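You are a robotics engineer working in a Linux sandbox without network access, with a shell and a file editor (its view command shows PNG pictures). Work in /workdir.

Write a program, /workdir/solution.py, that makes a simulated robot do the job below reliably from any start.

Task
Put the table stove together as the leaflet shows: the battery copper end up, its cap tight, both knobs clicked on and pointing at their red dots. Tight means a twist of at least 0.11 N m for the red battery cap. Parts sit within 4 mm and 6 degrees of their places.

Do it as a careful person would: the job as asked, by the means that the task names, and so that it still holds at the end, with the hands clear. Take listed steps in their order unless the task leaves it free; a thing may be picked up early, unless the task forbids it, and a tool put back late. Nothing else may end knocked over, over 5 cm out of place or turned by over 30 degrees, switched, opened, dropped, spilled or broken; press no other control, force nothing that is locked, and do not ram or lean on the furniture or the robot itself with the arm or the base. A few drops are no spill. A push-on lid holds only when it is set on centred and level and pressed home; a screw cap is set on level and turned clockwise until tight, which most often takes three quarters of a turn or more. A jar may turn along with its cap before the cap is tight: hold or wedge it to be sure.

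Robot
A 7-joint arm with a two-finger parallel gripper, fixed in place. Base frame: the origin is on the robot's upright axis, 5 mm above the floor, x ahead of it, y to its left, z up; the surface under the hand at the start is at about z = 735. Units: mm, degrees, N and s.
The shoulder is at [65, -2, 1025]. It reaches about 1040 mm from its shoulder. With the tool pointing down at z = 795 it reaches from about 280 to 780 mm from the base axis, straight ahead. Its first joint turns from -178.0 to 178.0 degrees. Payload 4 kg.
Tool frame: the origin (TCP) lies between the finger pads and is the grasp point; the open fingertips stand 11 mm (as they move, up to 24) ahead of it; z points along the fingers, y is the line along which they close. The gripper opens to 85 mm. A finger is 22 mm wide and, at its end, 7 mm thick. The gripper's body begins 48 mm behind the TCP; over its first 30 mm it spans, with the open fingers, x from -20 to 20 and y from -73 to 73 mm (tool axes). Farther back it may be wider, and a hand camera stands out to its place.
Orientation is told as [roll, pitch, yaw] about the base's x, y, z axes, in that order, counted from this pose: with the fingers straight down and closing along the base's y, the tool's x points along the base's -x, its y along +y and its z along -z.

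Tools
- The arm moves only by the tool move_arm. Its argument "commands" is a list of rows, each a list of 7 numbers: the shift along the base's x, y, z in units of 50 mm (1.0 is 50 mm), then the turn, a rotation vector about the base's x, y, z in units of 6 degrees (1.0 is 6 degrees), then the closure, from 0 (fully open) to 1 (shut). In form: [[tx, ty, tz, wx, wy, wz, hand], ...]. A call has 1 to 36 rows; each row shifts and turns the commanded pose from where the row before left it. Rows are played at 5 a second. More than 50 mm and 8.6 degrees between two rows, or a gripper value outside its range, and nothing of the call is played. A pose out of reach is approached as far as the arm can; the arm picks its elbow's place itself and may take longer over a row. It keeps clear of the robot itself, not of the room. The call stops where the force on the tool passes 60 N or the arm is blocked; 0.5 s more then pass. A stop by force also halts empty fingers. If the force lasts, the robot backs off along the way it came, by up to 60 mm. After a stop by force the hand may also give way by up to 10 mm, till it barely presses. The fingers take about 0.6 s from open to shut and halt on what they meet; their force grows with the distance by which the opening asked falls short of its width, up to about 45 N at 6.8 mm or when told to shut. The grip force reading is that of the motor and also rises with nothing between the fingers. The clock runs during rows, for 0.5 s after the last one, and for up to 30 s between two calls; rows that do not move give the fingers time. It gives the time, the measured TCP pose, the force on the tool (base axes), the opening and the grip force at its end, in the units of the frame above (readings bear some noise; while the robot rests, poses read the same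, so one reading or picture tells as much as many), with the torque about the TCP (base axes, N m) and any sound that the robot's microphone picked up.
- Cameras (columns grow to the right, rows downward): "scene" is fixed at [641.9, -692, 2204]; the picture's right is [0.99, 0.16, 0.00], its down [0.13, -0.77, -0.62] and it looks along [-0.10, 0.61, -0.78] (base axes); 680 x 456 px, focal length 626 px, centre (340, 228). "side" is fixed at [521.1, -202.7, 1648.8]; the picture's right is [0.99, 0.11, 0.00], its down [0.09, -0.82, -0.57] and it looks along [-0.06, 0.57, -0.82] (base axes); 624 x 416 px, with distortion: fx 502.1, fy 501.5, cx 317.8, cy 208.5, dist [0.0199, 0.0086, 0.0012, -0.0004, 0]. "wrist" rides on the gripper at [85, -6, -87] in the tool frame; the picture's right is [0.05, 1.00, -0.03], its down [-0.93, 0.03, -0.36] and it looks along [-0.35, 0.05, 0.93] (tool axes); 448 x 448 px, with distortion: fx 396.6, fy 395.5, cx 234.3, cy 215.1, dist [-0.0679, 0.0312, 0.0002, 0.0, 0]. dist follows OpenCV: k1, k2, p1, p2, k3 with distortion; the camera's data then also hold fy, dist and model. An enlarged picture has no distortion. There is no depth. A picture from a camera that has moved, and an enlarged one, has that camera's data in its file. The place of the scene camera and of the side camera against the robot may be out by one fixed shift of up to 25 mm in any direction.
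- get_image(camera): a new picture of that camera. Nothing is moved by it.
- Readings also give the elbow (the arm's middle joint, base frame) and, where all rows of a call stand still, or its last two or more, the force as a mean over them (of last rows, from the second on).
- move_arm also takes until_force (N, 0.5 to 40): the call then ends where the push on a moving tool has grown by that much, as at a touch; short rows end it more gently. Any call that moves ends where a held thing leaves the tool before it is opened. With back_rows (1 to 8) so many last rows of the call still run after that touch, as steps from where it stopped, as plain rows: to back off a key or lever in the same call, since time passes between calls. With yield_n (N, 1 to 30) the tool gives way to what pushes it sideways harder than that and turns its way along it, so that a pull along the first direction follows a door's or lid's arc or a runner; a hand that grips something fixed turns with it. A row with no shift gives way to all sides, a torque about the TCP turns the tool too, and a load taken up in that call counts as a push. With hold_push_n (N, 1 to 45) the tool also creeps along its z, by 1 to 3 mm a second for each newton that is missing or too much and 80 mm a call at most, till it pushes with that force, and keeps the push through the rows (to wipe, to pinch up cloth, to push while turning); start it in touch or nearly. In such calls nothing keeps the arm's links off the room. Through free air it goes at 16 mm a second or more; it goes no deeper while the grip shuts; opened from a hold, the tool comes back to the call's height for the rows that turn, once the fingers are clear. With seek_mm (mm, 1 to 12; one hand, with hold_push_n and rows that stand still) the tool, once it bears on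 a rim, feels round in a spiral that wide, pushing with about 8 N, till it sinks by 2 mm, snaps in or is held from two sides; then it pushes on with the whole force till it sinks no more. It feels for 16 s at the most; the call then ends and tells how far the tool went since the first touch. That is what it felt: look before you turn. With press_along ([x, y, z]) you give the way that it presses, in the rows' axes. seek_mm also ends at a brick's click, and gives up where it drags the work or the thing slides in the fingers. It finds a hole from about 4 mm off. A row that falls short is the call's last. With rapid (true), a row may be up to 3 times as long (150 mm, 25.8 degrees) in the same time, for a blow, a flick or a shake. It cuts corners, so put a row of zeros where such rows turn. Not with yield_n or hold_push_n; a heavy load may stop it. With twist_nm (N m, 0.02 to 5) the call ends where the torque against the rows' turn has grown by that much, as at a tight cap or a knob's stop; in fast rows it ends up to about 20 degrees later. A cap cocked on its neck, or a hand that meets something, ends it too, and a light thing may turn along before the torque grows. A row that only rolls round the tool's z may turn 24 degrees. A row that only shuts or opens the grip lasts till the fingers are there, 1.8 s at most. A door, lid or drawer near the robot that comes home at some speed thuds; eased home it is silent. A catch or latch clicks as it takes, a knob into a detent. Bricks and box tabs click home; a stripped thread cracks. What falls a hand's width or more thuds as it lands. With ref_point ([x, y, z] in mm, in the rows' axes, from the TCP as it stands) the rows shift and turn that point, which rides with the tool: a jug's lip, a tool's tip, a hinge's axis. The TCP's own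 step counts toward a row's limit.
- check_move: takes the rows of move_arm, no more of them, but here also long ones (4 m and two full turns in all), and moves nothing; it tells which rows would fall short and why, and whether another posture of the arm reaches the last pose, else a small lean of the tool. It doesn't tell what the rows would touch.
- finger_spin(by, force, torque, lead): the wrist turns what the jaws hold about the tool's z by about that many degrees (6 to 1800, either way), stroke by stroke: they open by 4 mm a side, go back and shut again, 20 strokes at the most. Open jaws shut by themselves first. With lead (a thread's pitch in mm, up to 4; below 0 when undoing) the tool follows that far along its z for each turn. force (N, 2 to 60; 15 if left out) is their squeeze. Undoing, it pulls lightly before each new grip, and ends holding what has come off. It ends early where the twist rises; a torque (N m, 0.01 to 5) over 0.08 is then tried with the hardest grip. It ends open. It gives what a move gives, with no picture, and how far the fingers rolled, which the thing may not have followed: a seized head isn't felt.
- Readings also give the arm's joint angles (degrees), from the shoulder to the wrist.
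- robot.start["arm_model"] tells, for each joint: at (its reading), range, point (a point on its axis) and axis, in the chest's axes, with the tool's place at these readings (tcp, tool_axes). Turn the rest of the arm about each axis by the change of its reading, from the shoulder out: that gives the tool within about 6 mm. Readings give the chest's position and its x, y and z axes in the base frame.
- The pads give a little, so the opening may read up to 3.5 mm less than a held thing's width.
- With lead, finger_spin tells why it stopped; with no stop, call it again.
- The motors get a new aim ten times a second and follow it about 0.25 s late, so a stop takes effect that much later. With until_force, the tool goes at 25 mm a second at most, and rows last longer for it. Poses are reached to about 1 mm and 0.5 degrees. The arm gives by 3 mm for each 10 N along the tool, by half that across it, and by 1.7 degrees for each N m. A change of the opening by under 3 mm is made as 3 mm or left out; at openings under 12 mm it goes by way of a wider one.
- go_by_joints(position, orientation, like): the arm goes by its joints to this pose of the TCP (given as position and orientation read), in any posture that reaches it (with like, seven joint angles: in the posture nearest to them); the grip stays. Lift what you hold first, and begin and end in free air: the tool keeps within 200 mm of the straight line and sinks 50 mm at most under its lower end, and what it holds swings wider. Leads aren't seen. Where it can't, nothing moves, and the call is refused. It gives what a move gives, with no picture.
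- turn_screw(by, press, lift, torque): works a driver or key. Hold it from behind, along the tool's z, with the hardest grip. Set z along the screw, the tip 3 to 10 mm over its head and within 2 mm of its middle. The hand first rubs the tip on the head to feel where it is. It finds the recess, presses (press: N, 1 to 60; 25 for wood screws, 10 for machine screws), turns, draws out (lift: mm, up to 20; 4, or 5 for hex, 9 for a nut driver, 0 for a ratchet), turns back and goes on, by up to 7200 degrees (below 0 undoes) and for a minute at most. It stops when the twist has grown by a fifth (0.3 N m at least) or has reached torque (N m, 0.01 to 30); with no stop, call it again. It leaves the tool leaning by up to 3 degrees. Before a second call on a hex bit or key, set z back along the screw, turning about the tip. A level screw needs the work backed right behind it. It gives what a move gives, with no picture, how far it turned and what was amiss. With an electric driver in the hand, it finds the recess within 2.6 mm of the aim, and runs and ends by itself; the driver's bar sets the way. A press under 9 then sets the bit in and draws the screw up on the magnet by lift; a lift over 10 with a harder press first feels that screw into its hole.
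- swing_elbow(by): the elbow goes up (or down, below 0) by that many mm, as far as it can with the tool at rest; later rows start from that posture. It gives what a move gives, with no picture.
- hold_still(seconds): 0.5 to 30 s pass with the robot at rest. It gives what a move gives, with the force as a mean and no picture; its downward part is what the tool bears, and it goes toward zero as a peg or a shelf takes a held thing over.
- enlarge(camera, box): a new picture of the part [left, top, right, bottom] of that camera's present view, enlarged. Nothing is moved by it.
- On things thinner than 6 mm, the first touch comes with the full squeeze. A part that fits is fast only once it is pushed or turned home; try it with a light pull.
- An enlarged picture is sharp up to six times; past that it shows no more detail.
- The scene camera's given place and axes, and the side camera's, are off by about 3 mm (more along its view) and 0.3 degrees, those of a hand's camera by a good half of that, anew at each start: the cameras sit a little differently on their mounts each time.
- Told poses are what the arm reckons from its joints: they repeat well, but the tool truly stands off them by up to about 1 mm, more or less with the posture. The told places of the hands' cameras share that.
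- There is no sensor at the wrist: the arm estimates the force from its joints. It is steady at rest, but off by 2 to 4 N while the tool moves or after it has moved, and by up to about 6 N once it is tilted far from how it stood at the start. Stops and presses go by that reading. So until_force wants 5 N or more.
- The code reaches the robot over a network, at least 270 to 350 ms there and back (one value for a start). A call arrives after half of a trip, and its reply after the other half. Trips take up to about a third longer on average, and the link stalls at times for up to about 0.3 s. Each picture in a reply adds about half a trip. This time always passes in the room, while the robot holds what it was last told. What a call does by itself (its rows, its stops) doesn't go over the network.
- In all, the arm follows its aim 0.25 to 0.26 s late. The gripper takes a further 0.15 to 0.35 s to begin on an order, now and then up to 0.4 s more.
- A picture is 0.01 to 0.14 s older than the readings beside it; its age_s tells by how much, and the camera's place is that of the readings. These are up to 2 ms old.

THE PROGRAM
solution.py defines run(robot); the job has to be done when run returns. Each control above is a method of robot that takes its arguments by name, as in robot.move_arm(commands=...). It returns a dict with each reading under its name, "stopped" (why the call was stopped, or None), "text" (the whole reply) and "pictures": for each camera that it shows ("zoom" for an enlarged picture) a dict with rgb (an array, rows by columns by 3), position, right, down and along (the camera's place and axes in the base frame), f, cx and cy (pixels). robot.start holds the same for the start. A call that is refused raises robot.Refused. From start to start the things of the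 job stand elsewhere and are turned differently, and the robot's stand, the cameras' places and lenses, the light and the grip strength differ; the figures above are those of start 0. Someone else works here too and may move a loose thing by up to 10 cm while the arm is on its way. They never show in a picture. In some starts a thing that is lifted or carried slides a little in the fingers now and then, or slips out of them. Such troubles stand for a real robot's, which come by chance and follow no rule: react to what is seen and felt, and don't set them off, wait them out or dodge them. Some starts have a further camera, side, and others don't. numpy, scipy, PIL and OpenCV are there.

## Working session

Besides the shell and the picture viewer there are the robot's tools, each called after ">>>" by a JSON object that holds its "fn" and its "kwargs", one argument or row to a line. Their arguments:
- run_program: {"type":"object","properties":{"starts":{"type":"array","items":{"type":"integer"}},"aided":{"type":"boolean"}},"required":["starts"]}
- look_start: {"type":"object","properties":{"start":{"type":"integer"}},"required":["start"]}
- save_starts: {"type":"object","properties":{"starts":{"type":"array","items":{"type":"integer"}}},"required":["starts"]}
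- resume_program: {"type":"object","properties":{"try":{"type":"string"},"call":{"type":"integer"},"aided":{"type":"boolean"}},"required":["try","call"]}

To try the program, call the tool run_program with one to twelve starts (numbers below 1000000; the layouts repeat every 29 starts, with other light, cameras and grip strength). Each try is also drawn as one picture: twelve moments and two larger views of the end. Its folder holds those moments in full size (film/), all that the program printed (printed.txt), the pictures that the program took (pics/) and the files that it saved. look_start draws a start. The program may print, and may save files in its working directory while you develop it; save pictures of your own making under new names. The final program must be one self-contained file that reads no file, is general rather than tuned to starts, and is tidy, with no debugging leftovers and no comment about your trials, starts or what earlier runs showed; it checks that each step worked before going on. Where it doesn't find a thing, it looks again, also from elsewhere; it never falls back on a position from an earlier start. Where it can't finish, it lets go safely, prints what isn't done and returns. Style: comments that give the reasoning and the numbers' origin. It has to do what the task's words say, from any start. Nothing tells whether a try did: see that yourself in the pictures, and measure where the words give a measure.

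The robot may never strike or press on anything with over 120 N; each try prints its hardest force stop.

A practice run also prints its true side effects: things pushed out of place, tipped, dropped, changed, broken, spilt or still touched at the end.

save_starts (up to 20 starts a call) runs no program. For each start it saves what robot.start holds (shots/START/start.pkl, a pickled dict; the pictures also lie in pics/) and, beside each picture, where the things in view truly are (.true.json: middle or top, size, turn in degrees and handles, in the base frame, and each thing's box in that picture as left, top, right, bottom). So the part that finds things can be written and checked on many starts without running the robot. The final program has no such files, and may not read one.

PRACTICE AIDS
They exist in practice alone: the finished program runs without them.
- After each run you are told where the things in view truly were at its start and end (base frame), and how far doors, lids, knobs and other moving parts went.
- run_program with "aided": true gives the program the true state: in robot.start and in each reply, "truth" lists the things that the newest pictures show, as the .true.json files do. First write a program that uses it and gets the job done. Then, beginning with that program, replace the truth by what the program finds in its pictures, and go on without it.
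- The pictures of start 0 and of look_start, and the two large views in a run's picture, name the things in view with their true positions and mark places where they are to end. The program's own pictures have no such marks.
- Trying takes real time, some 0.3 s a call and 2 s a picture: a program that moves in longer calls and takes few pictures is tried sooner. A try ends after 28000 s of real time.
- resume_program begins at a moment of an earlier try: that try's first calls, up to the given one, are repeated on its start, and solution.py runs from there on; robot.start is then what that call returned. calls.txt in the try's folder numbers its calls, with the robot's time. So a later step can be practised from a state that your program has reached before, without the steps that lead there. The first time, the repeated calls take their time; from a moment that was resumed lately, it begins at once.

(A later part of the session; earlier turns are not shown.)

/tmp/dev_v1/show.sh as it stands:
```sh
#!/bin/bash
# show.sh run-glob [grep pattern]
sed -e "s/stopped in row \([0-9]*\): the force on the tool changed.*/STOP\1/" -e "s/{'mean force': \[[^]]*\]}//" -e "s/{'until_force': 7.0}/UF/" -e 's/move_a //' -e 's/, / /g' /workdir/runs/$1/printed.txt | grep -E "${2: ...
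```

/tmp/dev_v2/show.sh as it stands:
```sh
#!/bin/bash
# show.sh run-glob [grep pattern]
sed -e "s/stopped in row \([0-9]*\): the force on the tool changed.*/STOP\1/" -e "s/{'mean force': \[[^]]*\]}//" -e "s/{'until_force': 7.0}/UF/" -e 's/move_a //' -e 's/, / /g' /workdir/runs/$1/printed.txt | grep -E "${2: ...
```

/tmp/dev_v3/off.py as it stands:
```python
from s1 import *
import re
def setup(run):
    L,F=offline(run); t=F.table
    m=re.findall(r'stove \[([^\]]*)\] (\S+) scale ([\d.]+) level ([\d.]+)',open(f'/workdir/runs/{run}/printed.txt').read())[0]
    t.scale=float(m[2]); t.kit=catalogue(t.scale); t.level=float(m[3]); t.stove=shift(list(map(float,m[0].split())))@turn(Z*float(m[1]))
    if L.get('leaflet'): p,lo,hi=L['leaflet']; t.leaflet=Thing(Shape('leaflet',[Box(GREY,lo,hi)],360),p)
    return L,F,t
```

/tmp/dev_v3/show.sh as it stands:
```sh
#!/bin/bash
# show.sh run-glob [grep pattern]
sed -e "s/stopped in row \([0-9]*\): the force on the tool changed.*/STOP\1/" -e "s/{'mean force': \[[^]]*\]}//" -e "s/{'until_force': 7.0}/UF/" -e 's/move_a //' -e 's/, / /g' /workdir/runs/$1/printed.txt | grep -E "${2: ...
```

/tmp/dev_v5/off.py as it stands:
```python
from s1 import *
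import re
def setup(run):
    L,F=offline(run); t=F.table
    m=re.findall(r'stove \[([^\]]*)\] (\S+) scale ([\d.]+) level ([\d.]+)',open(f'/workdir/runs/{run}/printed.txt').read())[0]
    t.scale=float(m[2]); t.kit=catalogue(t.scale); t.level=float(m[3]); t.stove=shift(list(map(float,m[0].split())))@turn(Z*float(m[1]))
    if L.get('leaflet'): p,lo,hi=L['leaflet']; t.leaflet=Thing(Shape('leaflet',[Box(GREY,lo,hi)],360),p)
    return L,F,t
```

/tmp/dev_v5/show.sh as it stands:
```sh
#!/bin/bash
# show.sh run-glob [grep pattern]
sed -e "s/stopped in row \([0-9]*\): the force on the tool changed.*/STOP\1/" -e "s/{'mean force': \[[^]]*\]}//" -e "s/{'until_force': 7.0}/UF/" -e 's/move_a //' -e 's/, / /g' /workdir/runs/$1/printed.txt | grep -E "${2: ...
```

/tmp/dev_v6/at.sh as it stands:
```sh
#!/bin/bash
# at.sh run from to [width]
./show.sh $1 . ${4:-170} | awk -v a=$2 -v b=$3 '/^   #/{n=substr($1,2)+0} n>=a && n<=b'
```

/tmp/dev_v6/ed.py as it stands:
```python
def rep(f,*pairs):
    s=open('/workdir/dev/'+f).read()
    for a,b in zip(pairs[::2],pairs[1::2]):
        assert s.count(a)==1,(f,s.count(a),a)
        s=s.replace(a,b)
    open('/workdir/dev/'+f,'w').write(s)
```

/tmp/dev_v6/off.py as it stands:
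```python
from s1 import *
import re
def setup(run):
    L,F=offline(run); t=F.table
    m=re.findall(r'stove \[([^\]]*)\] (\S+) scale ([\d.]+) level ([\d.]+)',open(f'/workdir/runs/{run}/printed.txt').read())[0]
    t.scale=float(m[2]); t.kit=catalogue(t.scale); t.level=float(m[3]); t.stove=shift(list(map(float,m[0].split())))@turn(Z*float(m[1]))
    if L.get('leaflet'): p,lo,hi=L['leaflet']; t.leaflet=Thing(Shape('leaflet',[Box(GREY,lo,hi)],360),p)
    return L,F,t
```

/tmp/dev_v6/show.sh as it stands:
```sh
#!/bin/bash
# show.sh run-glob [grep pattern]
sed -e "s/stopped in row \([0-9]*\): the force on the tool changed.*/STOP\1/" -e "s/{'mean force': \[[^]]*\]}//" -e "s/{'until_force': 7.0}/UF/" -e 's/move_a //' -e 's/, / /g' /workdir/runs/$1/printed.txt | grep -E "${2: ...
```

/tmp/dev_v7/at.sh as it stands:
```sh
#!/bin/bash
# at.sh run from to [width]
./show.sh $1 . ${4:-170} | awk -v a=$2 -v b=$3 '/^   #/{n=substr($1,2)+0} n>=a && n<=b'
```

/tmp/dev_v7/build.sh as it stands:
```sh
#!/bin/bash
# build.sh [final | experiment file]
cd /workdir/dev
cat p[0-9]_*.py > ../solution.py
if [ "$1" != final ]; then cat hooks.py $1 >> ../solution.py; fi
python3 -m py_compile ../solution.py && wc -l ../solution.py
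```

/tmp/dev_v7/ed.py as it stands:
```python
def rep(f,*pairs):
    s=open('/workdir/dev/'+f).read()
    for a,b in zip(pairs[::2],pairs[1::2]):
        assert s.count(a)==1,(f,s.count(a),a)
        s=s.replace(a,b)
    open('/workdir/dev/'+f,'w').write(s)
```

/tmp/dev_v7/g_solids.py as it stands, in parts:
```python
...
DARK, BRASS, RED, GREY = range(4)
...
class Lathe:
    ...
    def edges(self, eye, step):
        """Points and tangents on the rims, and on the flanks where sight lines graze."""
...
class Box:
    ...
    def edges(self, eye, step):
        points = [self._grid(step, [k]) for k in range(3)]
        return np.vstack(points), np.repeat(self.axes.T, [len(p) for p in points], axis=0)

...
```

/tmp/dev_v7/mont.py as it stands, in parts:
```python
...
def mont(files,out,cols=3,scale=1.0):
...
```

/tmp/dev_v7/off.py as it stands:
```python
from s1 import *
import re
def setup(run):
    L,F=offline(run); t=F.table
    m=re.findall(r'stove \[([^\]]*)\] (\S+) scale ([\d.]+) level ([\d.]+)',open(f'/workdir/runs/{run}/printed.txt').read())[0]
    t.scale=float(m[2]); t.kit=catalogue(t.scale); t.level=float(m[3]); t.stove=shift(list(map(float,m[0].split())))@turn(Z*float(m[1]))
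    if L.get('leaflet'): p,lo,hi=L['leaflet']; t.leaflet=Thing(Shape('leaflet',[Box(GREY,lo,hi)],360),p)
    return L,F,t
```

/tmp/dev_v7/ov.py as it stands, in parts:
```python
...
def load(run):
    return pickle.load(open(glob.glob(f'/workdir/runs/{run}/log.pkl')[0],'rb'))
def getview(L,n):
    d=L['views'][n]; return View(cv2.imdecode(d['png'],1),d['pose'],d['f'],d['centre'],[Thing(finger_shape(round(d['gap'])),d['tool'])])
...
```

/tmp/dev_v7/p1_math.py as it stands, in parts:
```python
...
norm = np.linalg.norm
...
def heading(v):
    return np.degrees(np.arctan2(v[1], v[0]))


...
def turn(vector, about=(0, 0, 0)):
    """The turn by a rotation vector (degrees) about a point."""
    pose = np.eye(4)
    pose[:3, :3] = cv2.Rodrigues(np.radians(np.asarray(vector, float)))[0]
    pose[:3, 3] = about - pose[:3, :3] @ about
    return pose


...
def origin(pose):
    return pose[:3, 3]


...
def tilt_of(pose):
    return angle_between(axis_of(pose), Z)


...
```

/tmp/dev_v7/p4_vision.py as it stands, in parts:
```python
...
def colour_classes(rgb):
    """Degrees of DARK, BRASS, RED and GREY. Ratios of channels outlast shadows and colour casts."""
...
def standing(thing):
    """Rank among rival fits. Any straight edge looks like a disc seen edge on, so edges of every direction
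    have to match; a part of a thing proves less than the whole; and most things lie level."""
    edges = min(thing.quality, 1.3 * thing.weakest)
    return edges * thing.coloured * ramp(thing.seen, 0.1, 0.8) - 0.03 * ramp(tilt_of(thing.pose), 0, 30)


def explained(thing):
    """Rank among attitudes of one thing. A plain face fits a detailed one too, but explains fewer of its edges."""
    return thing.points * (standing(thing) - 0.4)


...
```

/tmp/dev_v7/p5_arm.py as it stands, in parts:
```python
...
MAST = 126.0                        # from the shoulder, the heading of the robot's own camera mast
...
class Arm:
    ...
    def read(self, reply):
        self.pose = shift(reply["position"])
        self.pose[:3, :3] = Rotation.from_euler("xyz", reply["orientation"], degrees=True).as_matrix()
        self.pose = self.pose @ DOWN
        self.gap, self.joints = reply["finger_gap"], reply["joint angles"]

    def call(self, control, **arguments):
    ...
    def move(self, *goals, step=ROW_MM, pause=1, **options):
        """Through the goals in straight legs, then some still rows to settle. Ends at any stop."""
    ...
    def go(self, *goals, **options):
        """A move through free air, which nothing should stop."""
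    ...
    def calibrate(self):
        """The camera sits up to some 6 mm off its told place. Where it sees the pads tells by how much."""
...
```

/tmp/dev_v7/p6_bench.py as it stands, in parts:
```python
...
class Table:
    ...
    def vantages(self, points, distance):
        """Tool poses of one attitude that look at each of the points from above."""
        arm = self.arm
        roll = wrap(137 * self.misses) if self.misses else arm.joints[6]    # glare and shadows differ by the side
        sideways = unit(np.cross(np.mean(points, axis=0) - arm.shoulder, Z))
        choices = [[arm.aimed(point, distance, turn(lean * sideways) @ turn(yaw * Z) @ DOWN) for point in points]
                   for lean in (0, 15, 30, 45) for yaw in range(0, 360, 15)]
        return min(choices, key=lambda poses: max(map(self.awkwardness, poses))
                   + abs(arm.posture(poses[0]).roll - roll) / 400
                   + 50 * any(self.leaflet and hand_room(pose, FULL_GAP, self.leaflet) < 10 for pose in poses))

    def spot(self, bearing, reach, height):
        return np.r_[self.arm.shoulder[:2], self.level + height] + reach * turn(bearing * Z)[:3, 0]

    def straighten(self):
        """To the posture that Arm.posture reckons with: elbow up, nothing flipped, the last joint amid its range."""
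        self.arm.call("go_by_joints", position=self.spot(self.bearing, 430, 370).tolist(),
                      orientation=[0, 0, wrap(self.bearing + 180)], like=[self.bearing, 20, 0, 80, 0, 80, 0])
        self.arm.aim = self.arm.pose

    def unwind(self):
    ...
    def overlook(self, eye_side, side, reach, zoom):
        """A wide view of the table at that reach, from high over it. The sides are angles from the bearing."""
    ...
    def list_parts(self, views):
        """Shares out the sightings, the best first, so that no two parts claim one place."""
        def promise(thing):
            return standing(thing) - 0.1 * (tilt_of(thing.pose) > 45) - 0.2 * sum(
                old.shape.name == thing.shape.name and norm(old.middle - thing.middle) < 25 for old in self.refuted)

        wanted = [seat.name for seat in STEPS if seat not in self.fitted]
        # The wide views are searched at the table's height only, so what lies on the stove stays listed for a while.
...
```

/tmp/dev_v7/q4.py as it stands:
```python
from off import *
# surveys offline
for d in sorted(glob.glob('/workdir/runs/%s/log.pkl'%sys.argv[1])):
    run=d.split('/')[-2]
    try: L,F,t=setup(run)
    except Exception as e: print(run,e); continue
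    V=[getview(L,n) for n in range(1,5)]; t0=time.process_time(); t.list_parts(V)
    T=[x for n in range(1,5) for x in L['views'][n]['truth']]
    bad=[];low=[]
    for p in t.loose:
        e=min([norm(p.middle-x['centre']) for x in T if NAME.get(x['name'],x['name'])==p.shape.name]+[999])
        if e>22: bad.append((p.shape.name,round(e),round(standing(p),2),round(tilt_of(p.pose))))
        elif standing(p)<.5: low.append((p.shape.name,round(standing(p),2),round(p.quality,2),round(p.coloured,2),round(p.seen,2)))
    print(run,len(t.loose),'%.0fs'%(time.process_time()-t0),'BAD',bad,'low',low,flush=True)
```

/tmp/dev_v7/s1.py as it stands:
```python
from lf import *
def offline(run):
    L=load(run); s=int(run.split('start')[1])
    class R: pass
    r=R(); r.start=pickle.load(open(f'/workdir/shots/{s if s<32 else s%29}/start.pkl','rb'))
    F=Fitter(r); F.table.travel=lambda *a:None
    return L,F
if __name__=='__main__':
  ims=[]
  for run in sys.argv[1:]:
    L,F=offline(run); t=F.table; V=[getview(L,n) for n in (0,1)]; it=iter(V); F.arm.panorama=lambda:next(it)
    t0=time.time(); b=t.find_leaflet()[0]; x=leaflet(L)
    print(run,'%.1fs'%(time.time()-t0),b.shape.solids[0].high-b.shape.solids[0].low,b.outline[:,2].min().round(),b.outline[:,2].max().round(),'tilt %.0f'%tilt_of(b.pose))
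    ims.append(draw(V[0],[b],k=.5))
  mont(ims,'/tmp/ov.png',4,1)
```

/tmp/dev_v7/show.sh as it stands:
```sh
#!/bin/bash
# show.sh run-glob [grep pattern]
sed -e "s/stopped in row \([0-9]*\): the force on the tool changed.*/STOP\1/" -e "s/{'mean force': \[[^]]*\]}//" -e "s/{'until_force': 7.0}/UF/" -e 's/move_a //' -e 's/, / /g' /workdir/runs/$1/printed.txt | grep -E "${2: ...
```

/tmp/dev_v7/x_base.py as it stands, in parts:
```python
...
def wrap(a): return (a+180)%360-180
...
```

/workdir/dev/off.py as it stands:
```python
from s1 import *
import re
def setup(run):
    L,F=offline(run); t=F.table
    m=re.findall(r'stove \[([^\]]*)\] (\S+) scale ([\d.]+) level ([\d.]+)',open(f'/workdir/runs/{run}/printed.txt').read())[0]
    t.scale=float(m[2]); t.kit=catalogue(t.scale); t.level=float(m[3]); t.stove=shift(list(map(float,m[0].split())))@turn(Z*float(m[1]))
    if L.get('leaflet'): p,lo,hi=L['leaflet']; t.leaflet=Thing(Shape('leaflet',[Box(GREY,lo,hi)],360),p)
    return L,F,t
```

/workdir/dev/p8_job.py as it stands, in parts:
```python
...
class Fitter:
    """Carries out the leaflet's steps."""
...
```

```bash
cd /workdir/dev && python3 - <<'EOF'
import pickle,numpy as np
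o=pickle.load(open('/tmp/q19.pkl','rb'))
pc=lambda a:np.percentile(a,[0,5,50,95,100]).round(2)
for kind in ('head','lid'):
    A=np.array([r[3:] for r in o if kind in r[2]],float)
    print('true',kind,len(A)); print(' head standing',pc(A[:,0]),'pts',pc(A[:,1]),'bright',pc(A[:,3])); print(' lid standing',pc(A[:,4]),'pts',pc(A[:,5]))
    print(' diff standing',pc(A[:,0]-A[:,4]))
    for b in (.3,.35,.4,.45): print(' diff explained',b,pc(A[:,1]*(A[:,0]-b)-A[:,5]*(A[:,4]-b)))
print([ (r[0],r[1],r[2],round(r[3],2),round(r[7],2)) for r in o if 'head' in r[2] and r[3]-r[7]<0.05])
EOF
```

```text
true head 207
 head standing [0.39 0.56 0.7  0.79 0.86] pts [193.  282.3 360.  378.  380. ] bright [ 69.5  78.  109.  150.  182. ]
 lid standing [-0.02 -0.02  0.19  0.7   0.91] pts [ 47.   84.3 117.  123.  124. ]
 diff standing [-0.19 -0.07  0.45  0.78  0.86]
 diff explained 0.3 [ 23.76  64.76 139.59 207.99 221.87]
 diff explained 0.35 [ 16.71  52.43 127.14 195.81 208.77]
 diff explained 0.4 [  9.66  39.94 114.69 183.47 195.67]
 diff explained 0.45 [  2.61  28.05 103.73 171.16 182.57]
true lid 190
 head standing [-0.02 -0.01 -0.    0.27  0.44] pts [175.   275.05 362.   378.55 381.  ] bright [24.   30.   40.   55.55 62.  ]
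 lid standing [0.46 0.73 0.91 0.99 1.  ] pts [ 59.   86.9 107.5 123.  124. ]
 diff standing [-1.   -0.99 -0.89 -0.62 -0.47]
 diff explained 0.3 [-193.73 -188.94 -169.26  -78.35   -6.  ]
 diff explained 0.35 [-206.53 -201.37 -182.39  -91.14  -19.6 ]
 diff explained 0.4 [-219.33 -214.03 -194.48 -102.62  -33.2 ]
 diff explained 0.45 [-232.13 -226.68 -207.28 -114.01  -46.8 ]
[('022_start100', 2, 'large burner head', np.float64(0.69), np.float64(0.81)), ('022_start100', 3, 'small burner head', np.float64(0.58), np.float64(0.55)), ('022_start106', 3, 'small burner head', np.float64(0.57), np.float64(0.56)), ('022_start106', 5, 'large burner head', np.float64(0.71), np.float64(0.83)), ('022_start107', 2, 'large burner head', np.float64(0.7), np.float64(0.73)), ('022_start107', 5, 'large burner head', np.float64(0.69), np.float64(0.69)), ('023_start109', 3, 'large burner head', np.float64(0.74), np.float64(0.76)), ('023_start114', 2, 'large burner head', np.float64(0.61), np.float64(0.65)), ('028_start247', 3, 'large burner head', np.float64(0.59), np.float64(0.61)), ('029_start203', 3, 'large burner head', np.float64(0.62), np.float64(0.64)), ('029_start203', 4, 'large burner head', np.float64(0.66), np.float64(0.63)), ('029_start203', 5, 'large burner head', np.float64(0.63), np.float64(0.67)), ('029_start204', 1, 'large burner head', np.float64(0.59), np.float64(0.7)), ('029_start204', 2, 'large burner head', np.float64(0.64), np.float64(0.71)), ('030_start203', 2, 'large burner head', np.float64(0.63), np.float64(0.65)), ('030_start203', 5, 'large burner head', np.float64(0.62), np.float64(0.66)), ('030_start204', 1, 'large burner head', np.float64(0.59), np.float64(0.7)), ('030_start204', 2, 'large burner head', np.float64(0.61), np.float64(0.69)), ('031_start203', 2, 'large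 burner head', np.float64(0.61), np.float64(0.62)), ('031_start203', 5, 'large burner head', np.float64(0.62), np.float64(0.7)), ('031_start204', 1, 'large burner head', np.float64(0.59), np.float64(0.68)), ('031_start204', 2, 'large burner head', np.float64(0.61), np.float64(0.69)), ('031_start235', 3, 'large burner head', np.float64(0.7), np.float64(0.7)), ('031_start235', 4, 'large burner head', np.float64(0.72), np.float64(0.91)), ('031_start243', 5, 'large burner head', np.float64(0.68), np.float64(0.67)), ('034_start247', 3, 'large burner head', np.float64(0.58), np.float64(0.58)), ('034_start247', 4, 'large burner head', np.float64(0.67), np.float64(0.69)), ('036_start309', 2, 'large burner head', np.float64(0.63), np.float64(0.66)), ('036_start309', 3, 'small burner head', np.float64(0.53), np.float64(0.56)), ('036_start309', 5, 'large burner head', np.float64(0.66), np.float64(0.73)), ('036_start310', 2, 'large burner head', np.float64(0.75), np.float64(0.82))]
```

```bash
cd /workdir/dev && python3 - <<'EOF'
from ed import rep
rep('p6_bench.py',
"""        def promise(thing):
            return standing(thing) - 0.1 * (tilt_of(thing.pose) > 45) - 0.2 * sum(
                old.shape.name == thing.shape.name and norm(old.middle - thing.middle) < 25 for old in self.refuted)
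""",
"""        def promise(thing):
            doubt = 0.1 * (tilt_of(thing.pose) > 45) + 0.2 * sum(
                old.shape.name == thing.shape.name and norm(old.middle - thing.middle) < 25 for old in self.refuted)
            return max(explained(thing) - doubt * thing.points, 0), standing(thing) - doubt
""",
"""        self.arm.call("go_by_joints", position=self.spot(self.bearing, 430, 370).tolist(),
                      orientation=[0, 0, wrap(self.bearing + 180)], like=[self.bearing, 20, 0, 80, 0, 80, 0])
        self.arm.aim = self.arm.pose
""",
"""        arm = self.arm
        # Right beside the mast the elbow has no room to change its place, so the whole arm first swings away.
        aside = min(MAST - 50 - heading(origin(arm.pose) - arm.shoulder), 0)
        arm.move(turn(aside * Z, arm.shoulder) @ arm.pose)
        arm.call("go_by_joints", position=self.spot(self.bearing, 430, 370).tolist(),
                 orientation=[0, 0, wrap(self.bearing + 180)], like=[self.bearing, 20, 0, 80, 0, 80, 0])
        arm.aim = arm.pose
""")
rep('p4_vision.py',
'''    """Rank among attitudes of one thing. A plain face fits a detailed one too, but explains fewer of its edges."""''',
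'''    """Rank among fits to one thing. A plain face fits a detailed one too, but explains fewer of its edges."""''')
EOF
cat > e8.py <<'EOF'
def experiment(robot):
    f=Fitter(robot); f.arm.calibrate(); t=f.table
    print('J',np.round(f.arm.joints))
    try: t.straighten()
    except Trouble as e: print('REFUSED',e)
    print('J',np.round(f.arm.joints))
    try: t.overlook(29,42,590,1)
    except Trouble as e: print('TROUBLE',e)
EOF
./build.sh e8.py; export OMP_NUM_THREADS=1 OPENBLAS_NUM_THREADS=1; (python3 q4.py '02[2389]*' > /tmp/q4a.txt 2>&1; python3 q4.py '03*' > /tmp/q4b.txt 2>&1) > /dev/null 2>&1 &
```

```text
1808 ../solution.py
```

>>> {"fn": "run_program", "kwargs": {
  "starts": [310,31,20,29],
  "aided": true
}}

```text
start 310: the program ran to its end; ended at 13 s after 6 calls; force stops 0; side effects: none; picture: runs/037_start310/film.png
truly, at the start (base frame, mm): table stove middle [351.0, 463.0, 783.0], turned -38.0 degrees; drip bowl middle [-35.0, 671.0, 759.0], turned 162.0 degrees; large burner head middle [261.0, 817.0, 752.0], turned -50.0 degrees; large flame ring middle [110.0, 577.0, 758.0], turned 98.0 degrees; large burner lid middle [224.0, 624.0, 759.0], turned 98.0 degrees; iron pot stand middle [117.0, 762.0, 780.0], turned -126.0 degrees; drip bowl middle [679.0, 216.0, 759.0], turned 145.0 degrees; small burner head middle [606.0, 493.0, 761.0], turned -169.0 degrees; small flame ring middle [558.0, 282.0, 758.0], turned -14.0 degrees; small burner lid middle [598.0, 377.0, 759.0], turned 141.0 degrees; iron pot stand middle [813.0, 429.0, 777.0], turned -114.0 degrees; battery middle [604.0, 228.0, 776.0], turned 179.0 degrees; stove knob middle [98.0, 476.0, 764.0], turned -94.0 degrees; stove knob middle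 [479.0, 217.0, 764.0], turned 151.0 degrees; red battery cap middle [633.0, 133.0, 763.0], turned 70.0 degrees
truly, at the end (base frame, mm): table stove middle [351.0, 463.0, 783.0], turned -38.0 degrees; drip bowl middle [-35.0, 671.0, 759.0], turned 162.0 degrees; large burner head middle [261.0, 817.0, 752.0], turned -50.0 degrees; large flame ring middle [110.0, 577.0, 758.0], turned 98.0 degrees; large burner lid middle [224.0, 624.0, 759.0], turned 98.0 degrees; iron pot stand middle [117.0, 762.0, 780.0], turned -126.0 degrees; drip bowl middle [679.0, 216.0, 759.0], turned 145.0 degrees; small burner head middle [606.0, 493.0, 761.0], turned -169.0 degrees; small flame ring middle [558.0, 282.0, 758.0], turned -14.0 degrees; small burner lid middle [598.0, 377.0, 759.0], turned 141.0 degrees; iron pot stand middle [813.0, 429.0, 777.0], turned -114.0 degrees; battery middle [604.0, 228.0, 776.0], turned 179.0 degrees; stove knob middle [98.0, 476.0, 764.0], turned -94.0 degrees; stove knob middle [479.0, 217.0, 764.0], turned 151.0 degrees; red battery cap middle [633.0, 133.0, 763.0], turned 70.0 degrees
                                                                                                                                                                                                                                                                                                                                                                                                                                                                                                                                                                                                                                                                                                                                                                                                                                                                                                                                                                                                                                                                                                                                                                                                                                                                                                              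                                                                                                                                                                                                                                                                                                                                                                                                                                                                                                                                                                                                                                                                                                                                                                                                                                                                                                                                                                                                                                                                                                                                                                                                                                                   
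 END calls 6 t 12.6 cpu 1 mem 102

start 31: the program ran to its end; ended at 13 s after 6 calls; force stops 0; side effects: none; picture: runs/037_start31/film.png
truly, at the start (base frame, mm): table stove middle [334.0, 502.0, 776.0], turned -41.0 degrees; drip bowl middle [-34.0, 675.0, 752.0], turned 76.0 degrees; large burner head middle [292.0, 756.0, 750.0], turned 87.0 degrees; large flame ring middle [158.0, 663.0, 751.0], turned -5.0 degrees; large burner lid middle [91.0, 594.0, 752.0], turned -51.0 degrees; iron pot stand middle [183.0, 848.0, 771.0], turned -36.0 degrees; drip bowl middle [654.0, 173.0, 752.0], turned 31.0 degrees; small burner head middle [617.0, 503.0, 745.0], turned -81.0 degrees; small flame ring middle [512.0, 250.0, 751.0], turned 53.0 degrees; small burner lid middle [563.0, 356.0, 752.0], turned 23.0 degrees; iron pot stand middle [744.0, 391.0, 771.0], turned 48.0 degrees; battery middle [519.0, 172.0, 769.0], turned 20.0 degrees; stove knob middle [68.0, 541.0, 757.0], turned -25.0 degrees; stove knob middle [436.0, 228.0, 757.0], turned 174.0 degrees; red battery cap middle [544.0, 110.0, 752.0], turned 68.0 degrees
truly, at the end (base frame, mm): table stove middle [334.0, 502.0, 776.0], turned -41.0 degrees; drip bowl middle [-34.0, 675.0, 752.0], turned 76.0 degrees; large burner head middle [292.0, 756.0, 750.0], turned 87.0 degrees; large flame ring middle [158.0, 663.0, 751.0], turned -5.0 degrees; large burner lid middle [91.0, 594.0, 752.0], turned -51.0 degrees; iron pot stand middle [183.0, 848.0, 771.0], turned -36.0 degrees; drip bowl middle [654.0, 173.0, 752.0], turned 31.0 degrees; small burner head middle [617.0, 503.0, 745.0], turned -81.0 degrees; small flame ring middle [512.0, 250.0, 751.0],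 turned 53.0 degrees; small burner lid middle [563.0, 356.0, 752.0], turned 23.0 degrees; iron pot stand middle [744.0, 391.0, 771.0], turned 48.0 degrees; battery middle [519.0, 172.0, 769.0], turned 20.0 degrees; stove knob middle [68.0, 541.0, 757.0], turned -25.0 degrees; stove knob middle [436.0, 228.0, 757.0], turned 174.0 degrees; red battery cap middle [544.0, 110.0, 752.0], turned 68.0 degrees
                                                                                                                                                                                                                                                                                                                                                                                                                                                                                                                                                                                                                                                                                                                                                                                                                                                                                                                                                                                                                                                                                                                                                                                                                                                                                                                                                                                                                                                                                                                                                                                                                                                                                                                                                                                                                                                                                                                                                                                                                                                                          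                                                                                                                                                                                                                                                                                                                                                                                                                                                                                       
 END calls 6 t 12.6 cpu 1 mem 102

start 20: the program ran to its end; ended at 13 s after 6 calls; force stops 0; side effects: none; picture: runs/037_start20/film.png
truly, at the start (base frame, mm): table stove middle [351.0, 463.0, 783.0], turned -38.0 degrees; drip bowl middle [-35.0, 671.0, 759.0], turned 162.0 degrees; large burner head middle [261.0, 817.0, 752.0], turned -50.0 degrees; large flame ring middle [110.0, 577.0, 758.0], turned 98.0 degrees; large burner lid middle [224.0, 624.0, 759.0], turned 98.0 degrees; iron pot stand middle [117.0, 762.0, 780.0], turned -126.0 degrees; drip bowl middle [679.0, 216.0, 759.0], turned 145.0 degrees; small burner head middle [606.0, 493.0, 761.0], turned -169.0 degrees; small flame ring middle [558.0, 282.0, 758.0], turned -14.0 degrees; small burner lid middle [598.0, 377.0, 759.0], turned 141.0 degrees; iron pot stand middle [813.0, 429.0, 777.0], turned -114.0 degrees; battery middle [604.0, 228.0, 776.0], turned 179.0 degrees; stove knob middle [98.0, 476.0, 764.0], turned -94.0 degrees; stove knob middle [479.0, 217.0, 764.0], turned 151.0 degrees; red battery cap middle [633.0, 133.0, 763.0], turned 70.0 degrees
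truly, at the end (base frame, mm): table stove middle [351.0, 463.0, 783.0], turned -38.0 degrees; drip bowl middle [-35.0, 671.0, 759.0], turned 162.0 degrees; large burner head middle [261.0, 817.0, 752.0], turned -50.0 degrees; large flame ring middle [110.0, 577.0, 758.0], turned 98.0 degrees; large burner lid middle [224.0, 624.0, 759.0], turned 98.0 degrees; iron pot stand middle [117.0, 762.0, 780.0], turned -126.0 degrees; drip bowl middle [679.0, 216.0, 759.0], turned 145.0 degrees; small burner head middle [606.0, 493.0, 761.0], turned -169.0 degrees; small flame ring middle [558.0, 282.0, 758.0], turned -14.0 degrees; small burner lid middle [598.0, 377.0, 759.0], turned 141.0 degrees; iron pot stand middle [813.0, 429.0, 777.0], turned -114.0 degrees; battery middle [604.0, 228.0, 776.0], turned 179.0 degrees; stove knob middle [98.0, 476.0, 764.0], turned -94.0 degrees; stove knob middle [479.0, 217.0, 764.0], turned 151.0 degrees; red battery cap middle [633.0, 133.0, 763.0], turned 70.0 degrees
                                                                                                                                                                                                                                                                                                                                                                                                                                                                                                                                                                                                                                                                                                                                                                                                                                                                                                                                                                                                                                                                                                                                                                                                                                                                                                                                                                                                                              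                                                                                                                                                                                                                                                                                                                                                                                                                                                                                                                                                                                                                                                                                                                                                                                                                                                                                                                                                                                                                                                                                                                                   
 END calls 6 t 11.9 cpu 1 mem 102

start 29: the program ran to its end; ended at 13 s after 6 calls; force stops 0; side effects: none; picture: runs/037_start29/film.png
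truly, at the start (base frame, mm): table stove middle [391.0, 444.0, 775.0], turned -42.0 degrees; drip bowl middle [2.0, 669.0, 751.0], turned -124.0 degrees; large burner head middle [321.0, 735.0, 744.0], turned -135.0 degrees; large flame ring middle [219.0, 573.0, 750.0], turned -161.0 degrees; large burner lid middle [115.0, 548.0, 751.0], turned -47.0 degrees; iron pot stand middle [171.0, 742.0, 772.0], turned 111.0 degrees; drip bowl middle [699.0, 192.0, 751.0], turned -109.0 degrees; small burner head middle [654.0, 443.0, 749.0], turned 157.0 degrees; small flame ring middle [581.0, 329.0, 750.0], turned 68.0 degrees; small burner lid middle [564.0, 246.0, 751.0], turned -76.0 degrees; iron pot stand middle [793.0, 336.0, 769.0], turned -44.0 degrees; battery middle [496.0, 167.0, 768.0], turned -118.0 degrees; stove knob middle [156.0, 425.0, 747.0], turned 130.0 degrees; stove knob middle [447.0, 203.0, 756.0], turned -161.0 degrees; red battery cap middle [609.0, 101.0, 755.0], turned 139.0 degrees; green draining board middle [136.0, 631.0, 739.0], turned -45.0 degrees
truly, at the end (base frame, mm): table stove middle [391.0, 444.0, 775.0], turned -42.0 degrees; drip bowl middle [2.0, 669.0, 751.0], turned -124.0 degrees; large burner head middle [321.0, 735.0, 744.0], turned -135.0 degrees; large flame ring middle [219.0, 573.0, 750.0], turned -161.0 degrees; large burner lid middle [115.0, 548.0, 751.0], turned -47.0 degrees; iron pot stand middle [171.0, 742.0, 772.0], turned 111.0 degrees; drip bowl middle [699.0, 192.0, 751.0], turned -109.0 degrees; small burner head middle [654.0, 443.0, 749.0], turned 157.0 degrees; small flame ring middle [581.0, 329.0, 750.0], turned 68.0 degrees; small burner lid middle [564.0, 246.0, 751.0], turned -76.0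 degrees; iron pot stand middle [793.0, 336.0, 769.0], turned -44.0 degrees; battery middle [496.0, 167.0, 768.0], turned -118.0 degrees; stove knob middle [156.0, 425.0, 747.0], turned 130.0 degrees; stove knob middle [447.0, 203.0, 756.0], turned -161.0 degrees; red battery cap middle [609.0, 101.0, 755.0], turned 139.0 degrees
                                                                                                                                                                                                                                                                                                                                                                                                                                                                                                                                                                                                                                                                                                                                                                                                                                                                                                                                                                                                                                                                                                                                                                                                                                                                                                                                                                                                                                                                                                                                                                                                                                                                                                                                                                                                                                                                                                                                                                                                                                                                                                                                                    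                                                                                                                                                                                                                                                                                                                                                                                                             
 END calls 6 t 12.7 cpu 1 mem 101
```

```bash
cd /workdir/dev && for d in ../runs/037_*; do ./show.sh $(basename $d) '^   #|^[A-Z]' 200 | sed -e 's/F\[.*g[0-9]/g/' -e "s/{'position.*}//"; done; cat /tmp/q4a.txt | cut -c1-150
```

```text
   #1 1.3 n1  p[-25.4 375.8 1111.0] o[0.1 0.1 0.1] g5.2/0.1 j[-20  87  74]  
J [ 87.  11. -20.  83.   4.  87.  74.]
   #3 3.4 n5  p[30.6 374.6 1111.2] o[0.2 0.0 -8.3] g5.2/0.0 j[-9 86 76]  {'out of reach approached as far as the arm can': "row 2 (row 2: the arm would meet the ro
   #4 8.3 go_by_ n0  p[307.8 352.1
J [54. 16. -2. 76.  0. 88. -0.]
   #5 11.9 n11  p[238.6 487.0 1255.8] o[-25.5 34.3 -92.6] g5.3/0.1 j[-14  90  40]  
TROUBLE enlarge was refused (456 is not a number from 0 to 448)
   #1 1.3 n1  p[2.8 376.7 1060.0] o[0.1 0.1 0.0] g5.2/0.0 j[-1 77 82]  
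J [98. 10. -1. 93.  0. 77. 82.]
   #3 3.8 n5  p[153.1 369.2 1059.9] o[0.1 0.2 -22.6] g5.2/0.0 j[ 8 77 83]  
   #4 9.1 go_by_ n0  p[325.4 338.
J [51. 16. -0. 76. -0. 88.  0.]
   #5 12.7 n11  p[246.0 483.8 1252.3] o[-20.4 33.2 -90.3] g5.3/0.0 j[-14  90  40]  
TROUBLE enlarge was refused (456 is not a number from 0 to 448)
   #1 1.3 n1  p[-25.4 375.5 1096.1] o[0.0 0.0 0.0] g5.1/0.2 j[-18  84  74]  
J [ 88.  11. -18.  86.   3.  84.  74.]
   #3 4.0 n5  p[154.1 372.9 1096.2] o[-0.1 0.0 -26.9] g5.1/0.1 j[-7 84 76]  
   #4 8.9 go_by_ n0  p[305.5 352
J [55. 16.  0. 76.  0. 88.  0.]
   #5 12.6 n11  p[234.4 491.5 1255.1] o[-28.8 36.8 -99.0] g5.3/0.1 j[-11  85  41]  
TROUBLE enlarge was refused (456 is not a number from 0 to 448)
   #1 1.3 n1  p[-21.7 375.9 1089.6] o[0.0 0.0 -0.1] g5.2/0.1 j[-13  83  75]  
J [ 91.  11. -13.  87.   2.  83.  75.]
   #3 4.1 n5  p[153.5 373.2 1089.7] o[-0.1 0.2 -26.3] g5.2/0.0 j[ 7 83 79]  
   #4 9.1 go_by_ n0  p[315.0 346.
J [54. 16.  1. 76. -0. 88.  0.]
   #5 12.6 n11  p[233.9 490.7 1252.0] o[-25.3 36.7 -93.5] g5.3/0.0 j[-12  86  43]  
TROUBLE enlarge was refused (456 is not a number from 0 to 448)
```

```bash
cd /workdir/dev && python3 - <<'EOF'
from ed import rep
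rep('p6_bench.py',
"""        arm.move(turn(aside * Z, arm.shoulder) @ arm.pose)
""",
"""        with contextlib.suppress(Trouble):  # part of the way is enough
            arm.go(turn(aside * Z, arm.shoulder) @ arm.pose)
""")
EOF
./at.sh 036_start310 526 540 200 | grep -v search; ./at.sh 036_start309 60 101 150 | grep -v "^   #" | head -50; sleep 200; cat /tmp/q4a.txt /tmp/q4b.txt | cut -c1-150
```

```text
   #526 843.2 n1  p[602.5 422.3 918.9] o[-0.2 0.0 -89.6] F[-0.7 0.2 0.1] T[-0.18 -0.23 -0.06] g84.8/0.0 j[-7 92 51]  {'stops so far': 7}
  v149 measure_part small burner lid q0.89 s1.00 c1.0 at[598.7 376.  758.5] tilt 1.3 d[ 0.1 -0.3 -0.7] [-0.7 -1.  -0. ] err[ 0.7 -1.  -0.5] truetilt 0
  v149 true_way_up small burner lid q0.45 s1.00 c1.0 at[598.7 375.8 764.6] tilt 178.6 d[ 0.  -0.1  1. ] [0.  0.1 0. ] err[ 0.7 -1.2  5.6] truetilt 0
> plan  #528
  plan 0.8s ('cost 0.00' 'width 43.4' 'lean pick 0 drop 0' array([-0.  -0.  27.9]))
   #529 848.0 n7  p[598.9 376.6 826.1] o[0.0 0.2 -90.1] F[0.4 -1.2 -0.4] T[-0.15 -0.04 0.03] g56.0/0.1 j[-8 70 52]  {'stops so far': 7}
  v150 pick small burner lid q0.85 s1.00 c1.0 at[598.3 375.8 758.5] tilt 1.5 d[-0.4 -0.3 -0.3] [1.5 0.1 0. ] err[ 0.3 -1.2 -0.5] truetilt 0
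   #531 851.4 n3 UF p[598.5 375.9 779.7] o[0.0 0.2 -90.1] F[0.1 1.0 -0.3] T[-0.31 -0.09 0.1] g56.0/0.1 j[-8 65 52]  {'stops so far': 7}
   #532 853.4 n1  p[598.3 376.6 780.1] o[0.1 -0.3 -90.0] F[-0.8 -0.4 -0.9] T[-0.22 -0.2 0.1] g43.3/40.6 j[-7 66 51]  {'stops so far': 7}
   #533 855.0 n1 {'until_force': 14.0} p[598.5 376.5 800.1] o[0.1 -0.2 -90.0] F[-0.6 -0.2 0.1] T[0.0 -0.28 -0.06] g32.1/0.0 j[-7 68 51] stopped in row 1: the held thing left the tool; the commanded po
small burner lid: the small burner lid is stuck
   #534 856.6 n1  p[598.5 376.6 800.1] o[0.0 -0.3 -90.0] F[-0.7 -0.4 0.2] T[0.03 -0.28 -0.07] g55.6/0.0 j[-7 68 51]  {'stops so far': 7}
   #535 858.1 n3  p[598.8 377.2 845.4] o[0.1 -0.2 -90.0] F[-0.8 -1.0 -0.3] T[-0.07 -0.19 -0.08] g55.6/0.0 j[-8 73 52]  {'stops so far': 7}
   #536 862.0 n15  p[550.7 380.2 913.5] o[0.0 -0.2 0.1] F[0.1 0.9 -0.1] T[-0.28 0.01 -0.02] g55.6/0.1 j[-28  77 130]  {'stops so far': 7}
   #537 863.4 n1  p[550.6 380.2 913.3] o[0.0 -0.2 0.0] F[0.1 1.0 0.1] T[-0.3 -0.01 -0.02] g85.3/0.0 j[-28  77 130]  {'stops so far': 7}
  v152 measure_part small burner lid q0.91 s1.00 c1.0 at[601.5 375.7 758.6] tilt 1.5 d[ 0.2 -0.1 -0.4] [ 0.1 -0.2 -0. ] err[ 0.5 -1.3 -0.4] truetilt 0
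  v152 true_way_up small burner lid q0.46 s1.00 c1.0 at[601.7 375.6 764.7] tilt 178.6 d[0.1 0.  1. ] [-0.1 -0.   0. ] err[ 0.7 -1.4  5.7] truetilt 0
> plan  #539
  plan 0.8s ('cost 0.00' 'width 43.4' 'lean pick 0 drop 0' array([-0.   0.  27.9]))
   #540 868.1 n7  p[601.1 375.4 825.2] o[-0.3 0.2 -15.2] F[0.5 0.1 0.3] T[-0.19 -0.17 0.02] g55.2/0.1 j[-23  73 120]  {'stops so far': 7}
  v153 pick small burner lid q0.89 s1.00 c1.0 at[601.5 376.  758.4] tilt 1.5 d[ 0.   0.4 -0.4] [ 0.5  1.5 -0. ] err[ 0.5 -1.  -0.6] truetilt 0
  v10 search drip bowl q0.63 s1.00 c0.6 at[-84.9 620.2 764.7] tilt 0.3  err[0.1 0.2 0.7] truetilt 0
  v10 search drip bowl q0.39 s0.99 c1.0 at[-98.9 465.5 787.5] tilt 41.5  err[ -13.9 -154.5   23.5] truetilt 0
  v10 search drip bowl q0.42 s1.00 c0.5 at[-82.7 623.  760.8] tilt 172.1  err[ 2.3  3.  -3.2] truetilt 0
  v11 measure_part drip bowl q0.67 s1.00 c0.6 at[-85.  620.  764.5] tilt 0.3 d[-0.1 -0.2 -0.2] [0.3 0.1 0. ] err[ 0.  -0.   0.5] truetilt 0
  v11 search drip bowl q0.66 s1.00 c0.6 at[-85.  620.  764.5] tilt 0.3  err[ 0.  -0.   0.5] truetilt 0
  v11 search drip bowl q0.32 s1.00 c0.6 at[-88.6 614.8 764.2] tilt 176.4  err[-3.6 -5.2  0.2] truetilt 0
  v12 search drip bowl q0.95 s1.00 c1.0 at[573.8 149.4 764.3] tilt 0.2  err[-0.2  0.4  0.3] truetilt 0
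  v12 search drip bowl q0.39 s1.00 c1.0 at[438.  203.7 778.1] tilt 34.7  err[-136.    54.7   14.1] truetilt 0
  v13 measure_part drip bowl q0.94 s1.00 c1.0 at[573.9 149.4 764.2] tilt 0.2 d[ 0.  0. -0.] [-0.1 -0.  -0. ] err[-0.1  0.4  0.2] truetilt 0
  v13 search drip bowl q0.94 s1.00 c1.0 at[573.9 149.4 764.2] tilt 0.2  err[-0.1  0.4  0.2] truetilt 0
  v13 search drip bowl q0.50 s1.00 c1.0 at[577.3 146.9 772.8] tilt 179.8  err[ 3.3 -2.1  8.8] truetilt 0
> plan  #67
  plan 1.5s ('cost 0.71' 'width 3.5' 'lean pick 23 drop 22' array([-14.4  53.7  30.3]))
  v14 pick drip bowl q0.03 s0.92 c1.0 at[572.2 150.3 765.8] tilt 1.2 d[-1.8  1.   1.2] [1.2 0.4 0. ] err[42.2 20.3  1.8] truetilt 0
  v14 pick drip bowl q0.03 s0.94 c1.0 at[583.2 149.5 764.4] tilt 3.0 d[ 3.2  0.1 -0.1] [-0.4 -3.  -0. ] err[53.2 19.5  0.4] truetilt 0
  v14 pick drip bowl q0.02 s0.93 c1.0 at[576.8 154.9 766.9] tilt 3.1 d[-0.2  0.3  2.4] [0.6 3.1 0. ] err[46.8 24.9  2.9] truetilt 0
  v14 pick drip bowl q0.04 s0.92 c1.0 at[568.4 154.6 765.6] tilt 3.0 d[-2.6  0.1  1. ] [2.1 2.1 0. ] err[38.4 24.6  1.6] truetilt 0
  v14 pick drip bowl q0.05 s0.92 c1.0 at[567.7 151.2 764.2] tilt 1.6 d[-0.3  1.8 -0.4] [ 0.9  1.3 -0. ] err[37.7 21.2  0.2] truetilt 0
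  v14 pick drip bowl q0.03 s0.92 c1.0 at[569.8 145.1 765. ] tilt 2.7 d[-1.2  1.   0.4] [1.8 1.9 0.1] err[39.8 15.1  1. ] truetilt 0
  v14 pick drip bowl q0.02 s0.90 c1.0 at[576.1 142.6 767.4] tilt 3.2 d[-1.  -1.5  2.8] [-1.4  2.9 -0. ] err[46.1 12.6  3.4] truetilt 0
drip bowl: the drip bowl is no longer where it was
  v15 search drip bowl q0.85 s1.00 c1.0 at[530.5 130.  764.4] tilt 0.4  err[ 0.5 -0.   0.4] truetilt 0
  v15 search drip bowl q0.46 s0.98 c0.9 at[683.7 -19.8 783. ] tilt 28.1  err[ 153.7 -149.8   19. ] truetilt 0
  v15 search drip bowl q0.49 s1.00 c1.0 at[530.8 129.2 770.3] tilt 172.9  err[ 0.8 -0.8  6.3] truetilt 0
  v16 measure_part drip bowl q0.84 s1.00 c1.0 at[530.4 130.  764.5] tilt 0.2 d[-0.1  0.   0.1] [0.1 0.2 0. ] err[ 0.4 -0.   0.5] truetilt 0
  v16 search drip bowl q0.84 s1.00 c1.0 at[530.4 130.  764.5] tilt 0.2  err[ 0.4 -0.   0.5] truetilt 0
  v16 search drip bowl q0.32 s1.00 c1.0 at[532.9 130.1 766. ] tilt 169.3  err[2.9 0.1 2. ] truetilt 0
> plan  #75
  plan 1.7s ('cost 0.71' 'width 3.5' 'lean pick 23 drop 22' array([27.8 48.1 30.3]))
  v17 pick drip bowl q0.81 s0.92 c1.0 at[530.5 130.3 764.6] tilt 0.2 d[0.1 0.3 0. ] [-0.1 -0.1  0. ] err[0.5 0.3 0.6] truetilt 0
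  v18 see_held drip bowl q0.77 s0.81 c1.0 at[288.  498.5 866. ] tilt 0.2 d[0.3 0.1 0.3] [-0.  -0.1  0. ] err[-0.   0.5  1. ] truetilt 0
  v18 line_up boss q0.54 s0.17 c1.0 at[293.2 481.5 818.6] tilt 0.0 d[-0.1  0.6 -0. ] [-0.  0. -0.] 
  v18 line_up boss q0.54 s0.18 c1.0 at[293.3 481.4 818.4] tilt 0.0 d[-6.   0.5 -0.1] [-0.  0. -0.] 
  v18 line_up boss q0.27 s0.26 c0.4 at[299.7 485.7 818.7] tilt 0.0 d[ 3.4 -0.4  0.1] [-0. -0.  0.] 
  v18 line_up boss q0.48 s0.09 c1.0 at[288.9 489.1 818.5] tilt 0.0 d[-1.3  3.1 -0.1] [-0. -0. -0.] 
  v18 line_up boss q0.21 s0.10 c1.0 at[286.5 482.3 818.6] tilt 0.0 d[-0.7  1.4 -0. ] [-0. -0. -0.] 
  v18 line_up boss q0.41 s0.15 c0.5 at[291.3 475.2 818.6] tilt 0.0 d[ 1.  -0.5  0. ] [0. 0. 0.] 
  v18 line_up boss q0.54 s0.18 c1.0 at[293.3 481.3 818.4] tilt 0.0 d[-3.   5.7 -0.1] [-0.  0.  0.] 
  v19 see_held drip bowl q0.77 s0.79 c1.0 at[293.6 481.3 838.7] tilt 0.2 d[-0.2  0.2  0.2] [-0. -0.  0.] err[0.6 0.3 0.7] truetilt 0
  v19 line_up boss q0.77 s0.42 c1.0 at[293.6 481.6 818.6] tilt 0.0 d[0.3 0.3 0. ] [-0. -0. -0.] 
  v20 see_seated drip bowl q0.85 s0.82 c1.0 at[293.9 481.2 815. ] tilt 0.2 d[ 0.3 -0.4 -0.1] [-0.2 -0.2  0. ] err[0.9 0.2 0. ] truetilt 0
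> do drip bowl #89
  v21 search drip bowl q0.34 s0.98 c1.0 at[490.3 568.8 784.5] tilt 31.1  err[197.3  87.8 -30.5] truetilt 0
  v21 search drip bowl q0.35 s0.90 c1.0 at[529.  368.5 786.8] tilt 36.8  err[ 236.  -112.5  -28.2] truetilt 0
  v21 search drip bowl q0.35 s1.00 c1.0 at[280.3 486.  832.1] tilt 10.7  err[-12.7   5.   17.1] truetilt 0
  v21 search drip bowl q0.28 s1.00 c1.0 at[292.3 480.5 838.9] tilt 154.8  err[-0.7 -0.5 23.9] truetilt 0
  v22 measure_part drip bowl q0.27 s1.00 c1.0 at[280.  485.9 832.2] tilt 11.7 d[-0.2 -0.1  0. ] [-1.2  0.4 -0.2] err[-13.    4.9  17.2] truetilt 0
  v23 measure_part drip bowl q0.31 s1.00 c1.0 at[290.1 481.2 837.1] tilt 160.1 d[-2.2  0.7 -1.9] [-2.9  5.6 -1.4] err[-2.9  0.2 22.1] truetilt 0
  v25 measure_part drip bowl q0.09 s1.00 c1.0 at[492.5 568.9 786.8] tilt 32.0 d[2.2 0.2 2.3] [ 2.   1.8 -1.6] err[199.5  87.9 -28.2] truetilt 0
  v26 search drip bowl q0.16 s0.96 c1.0 at[625.7 295.4 782.5] tilt 33.8  err[ 332.7 -185.6  -32.5] truetilt 0
022_start100 14 115s BAD [] low []
022_start101 14 13s BAD [] low [('knob', np.float64(0.46), np.float64(0.47), 1.0, np.float64(1.0))]
022_start102 14 12s BAD [] low []
022_start103 14 12s BAD [] low [('battery', np.float64(0.43), np.float64(0.57), 0.76, np.float64(1.0))]cat: /tmp/q4b.txt: No such file or directory
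```

```bash
cd /workdir/dev && export OMP_NUM_THREADS=1 OPENBLAS_NUM_THREADS=1; python3 - <<'EOF'
from off import *
import re,glob
L=load('036_start309'); ims=[]
for n in (10,11):
    v=getview(L,n); ims.append(v.rgb[...,::-1].copy())
c=colour_classes(v.rgb); ims.append((255*np.dstack([c[GREY],c[BRASS],c[RED]])).astype(np.uint8))
mont(ims,'/tmp/ov.png',3,1)
rows={}
for d in sorted(glob.glob('/workdir/runs/0[23]*/printed.txt')):
    if d.split('/')[-2][:3]<'022': continue
    for m in re.finditer(r'v(\d+) (measure_part|see_seated) (.*) q([\d.]+) s([\d.]+) c([\d.]+) .*err\[([^\]]*)\]',open(d).read()):
        if np.linalg.norm(list(map(float,m[7].split())))<4: rows.setdefault((m[2],m[3].split()[-1]),[]).append((float(m[4]),float(m[6])))
for k,a in sorted(rows.items()):
    a=np.array(a); print(k,len(a),'q',np.sort(a[:,0])[:4],'c',np.sort(a[:,1])[:6],'qc',np.sort(a.prod(1))[:4].round(2))
EOF
```

```text
('measure_part', 'battery') 42 q [0.81 0.83 0.84 0.84] c [0.8 0.8 0.9 0.9 0.9 0.9] qc [0.72 0.74 0.75 0.76]
('measure_part', 'bowl') 94 q [0.67 0.67 0.72 0.72] c [0.6 0.7 1.  1.  1.  1. ] qc [0.4  0.47 0.72 0.72]
('measure_part', 'cap') 68 q [0.41 0.44 0.45 0.45] c [0.6 0.9 0.9 1.  1.  1. ] qc [0.41 0.44 0.45 0.45]
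('measure_part', 'head') 138 q [0.45 0.5  0.53 0.56] c [0.5 0.8 0.8 0.8 0.8 0.8] qc [0.36 0.45 0.5  0.5 ]
('measure_part', 'knob') 135 q [0.56 0.6  0.61 0.61] c [1. 1. 1. 1. 1. 1.] qc [0.56 0.6  0.61 0.61]
('measure_part', 'lid') 121 q [0.39 0.4  0.41 0.42] c [1. 1. 1. 1. 1. 1.] qc [0.39 0.4  0.41 0.42]
('measure_part', 'ring') 86 q [0.74 0.78 0.78 0.79] c [0.6 0.6 0.7 0.7 0.7 0.7] qc [0.5  0.55 0.59 0.62]
('measure_part', 'stand') 86 q [0.36 0.53 0.54 0.54] c [1. 1. 1. 1. 1. 1.] qc [0.36 0.53 0.54 0.54]
('see_seated', 'battery') 41 q [0.73 0.75 0.76 0.77] c [0.6 0.7 0.9 0.9 0.9 0.9] qc [0.52 0.62 0.69 0.7 ]
('see_seated', 'bowl') 86 q [0.75 0.79 0.8  0.81] c [1. 1. 1. 1. 1. 1.] qc [0.75 0.79 0.8  0.81]
('see_seated', 'cap') 40 q [0.67 0.74 0.75 0.76] c [0.7 0.9 0.9 0.9 0.9 0.9] qc [0.52 0.67 0.75 0.75]
('see_seated', 'head') 84 q [0.61 0.67 0.7  0.71] c [0.8 0.9 0.9 0.9 1.  1. ] qc [0.61 0.66 0.66 0.67]
('see_seated', 'knob') 82 q [0.61 0.65 0.66 0.69] c [1. 1. 1. 1. 1. 1.] qc [0.61 0.65 0.66 0.69]
('see_seated', 'lid') 82 q [0.64 0.67 0.68 0.68] c [1. 1. 1. 1. 1. 1.] qc [0.64 0.67 0.68 0.68]
('see_seated', 'ring') 84 q [0.79 0.79 0.79 0.8 ] c [0.8 0.8 0.8 0.8 0.8 0.9] qc [0.68 0.69 0.7  0.72]
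('see_seated', 'stand') 142 q [0.49 0.5  0.53 0.54] c [1. 1. 1. 1. 1. 1.] qc [0.49 0.5  0.53 0.54]
```

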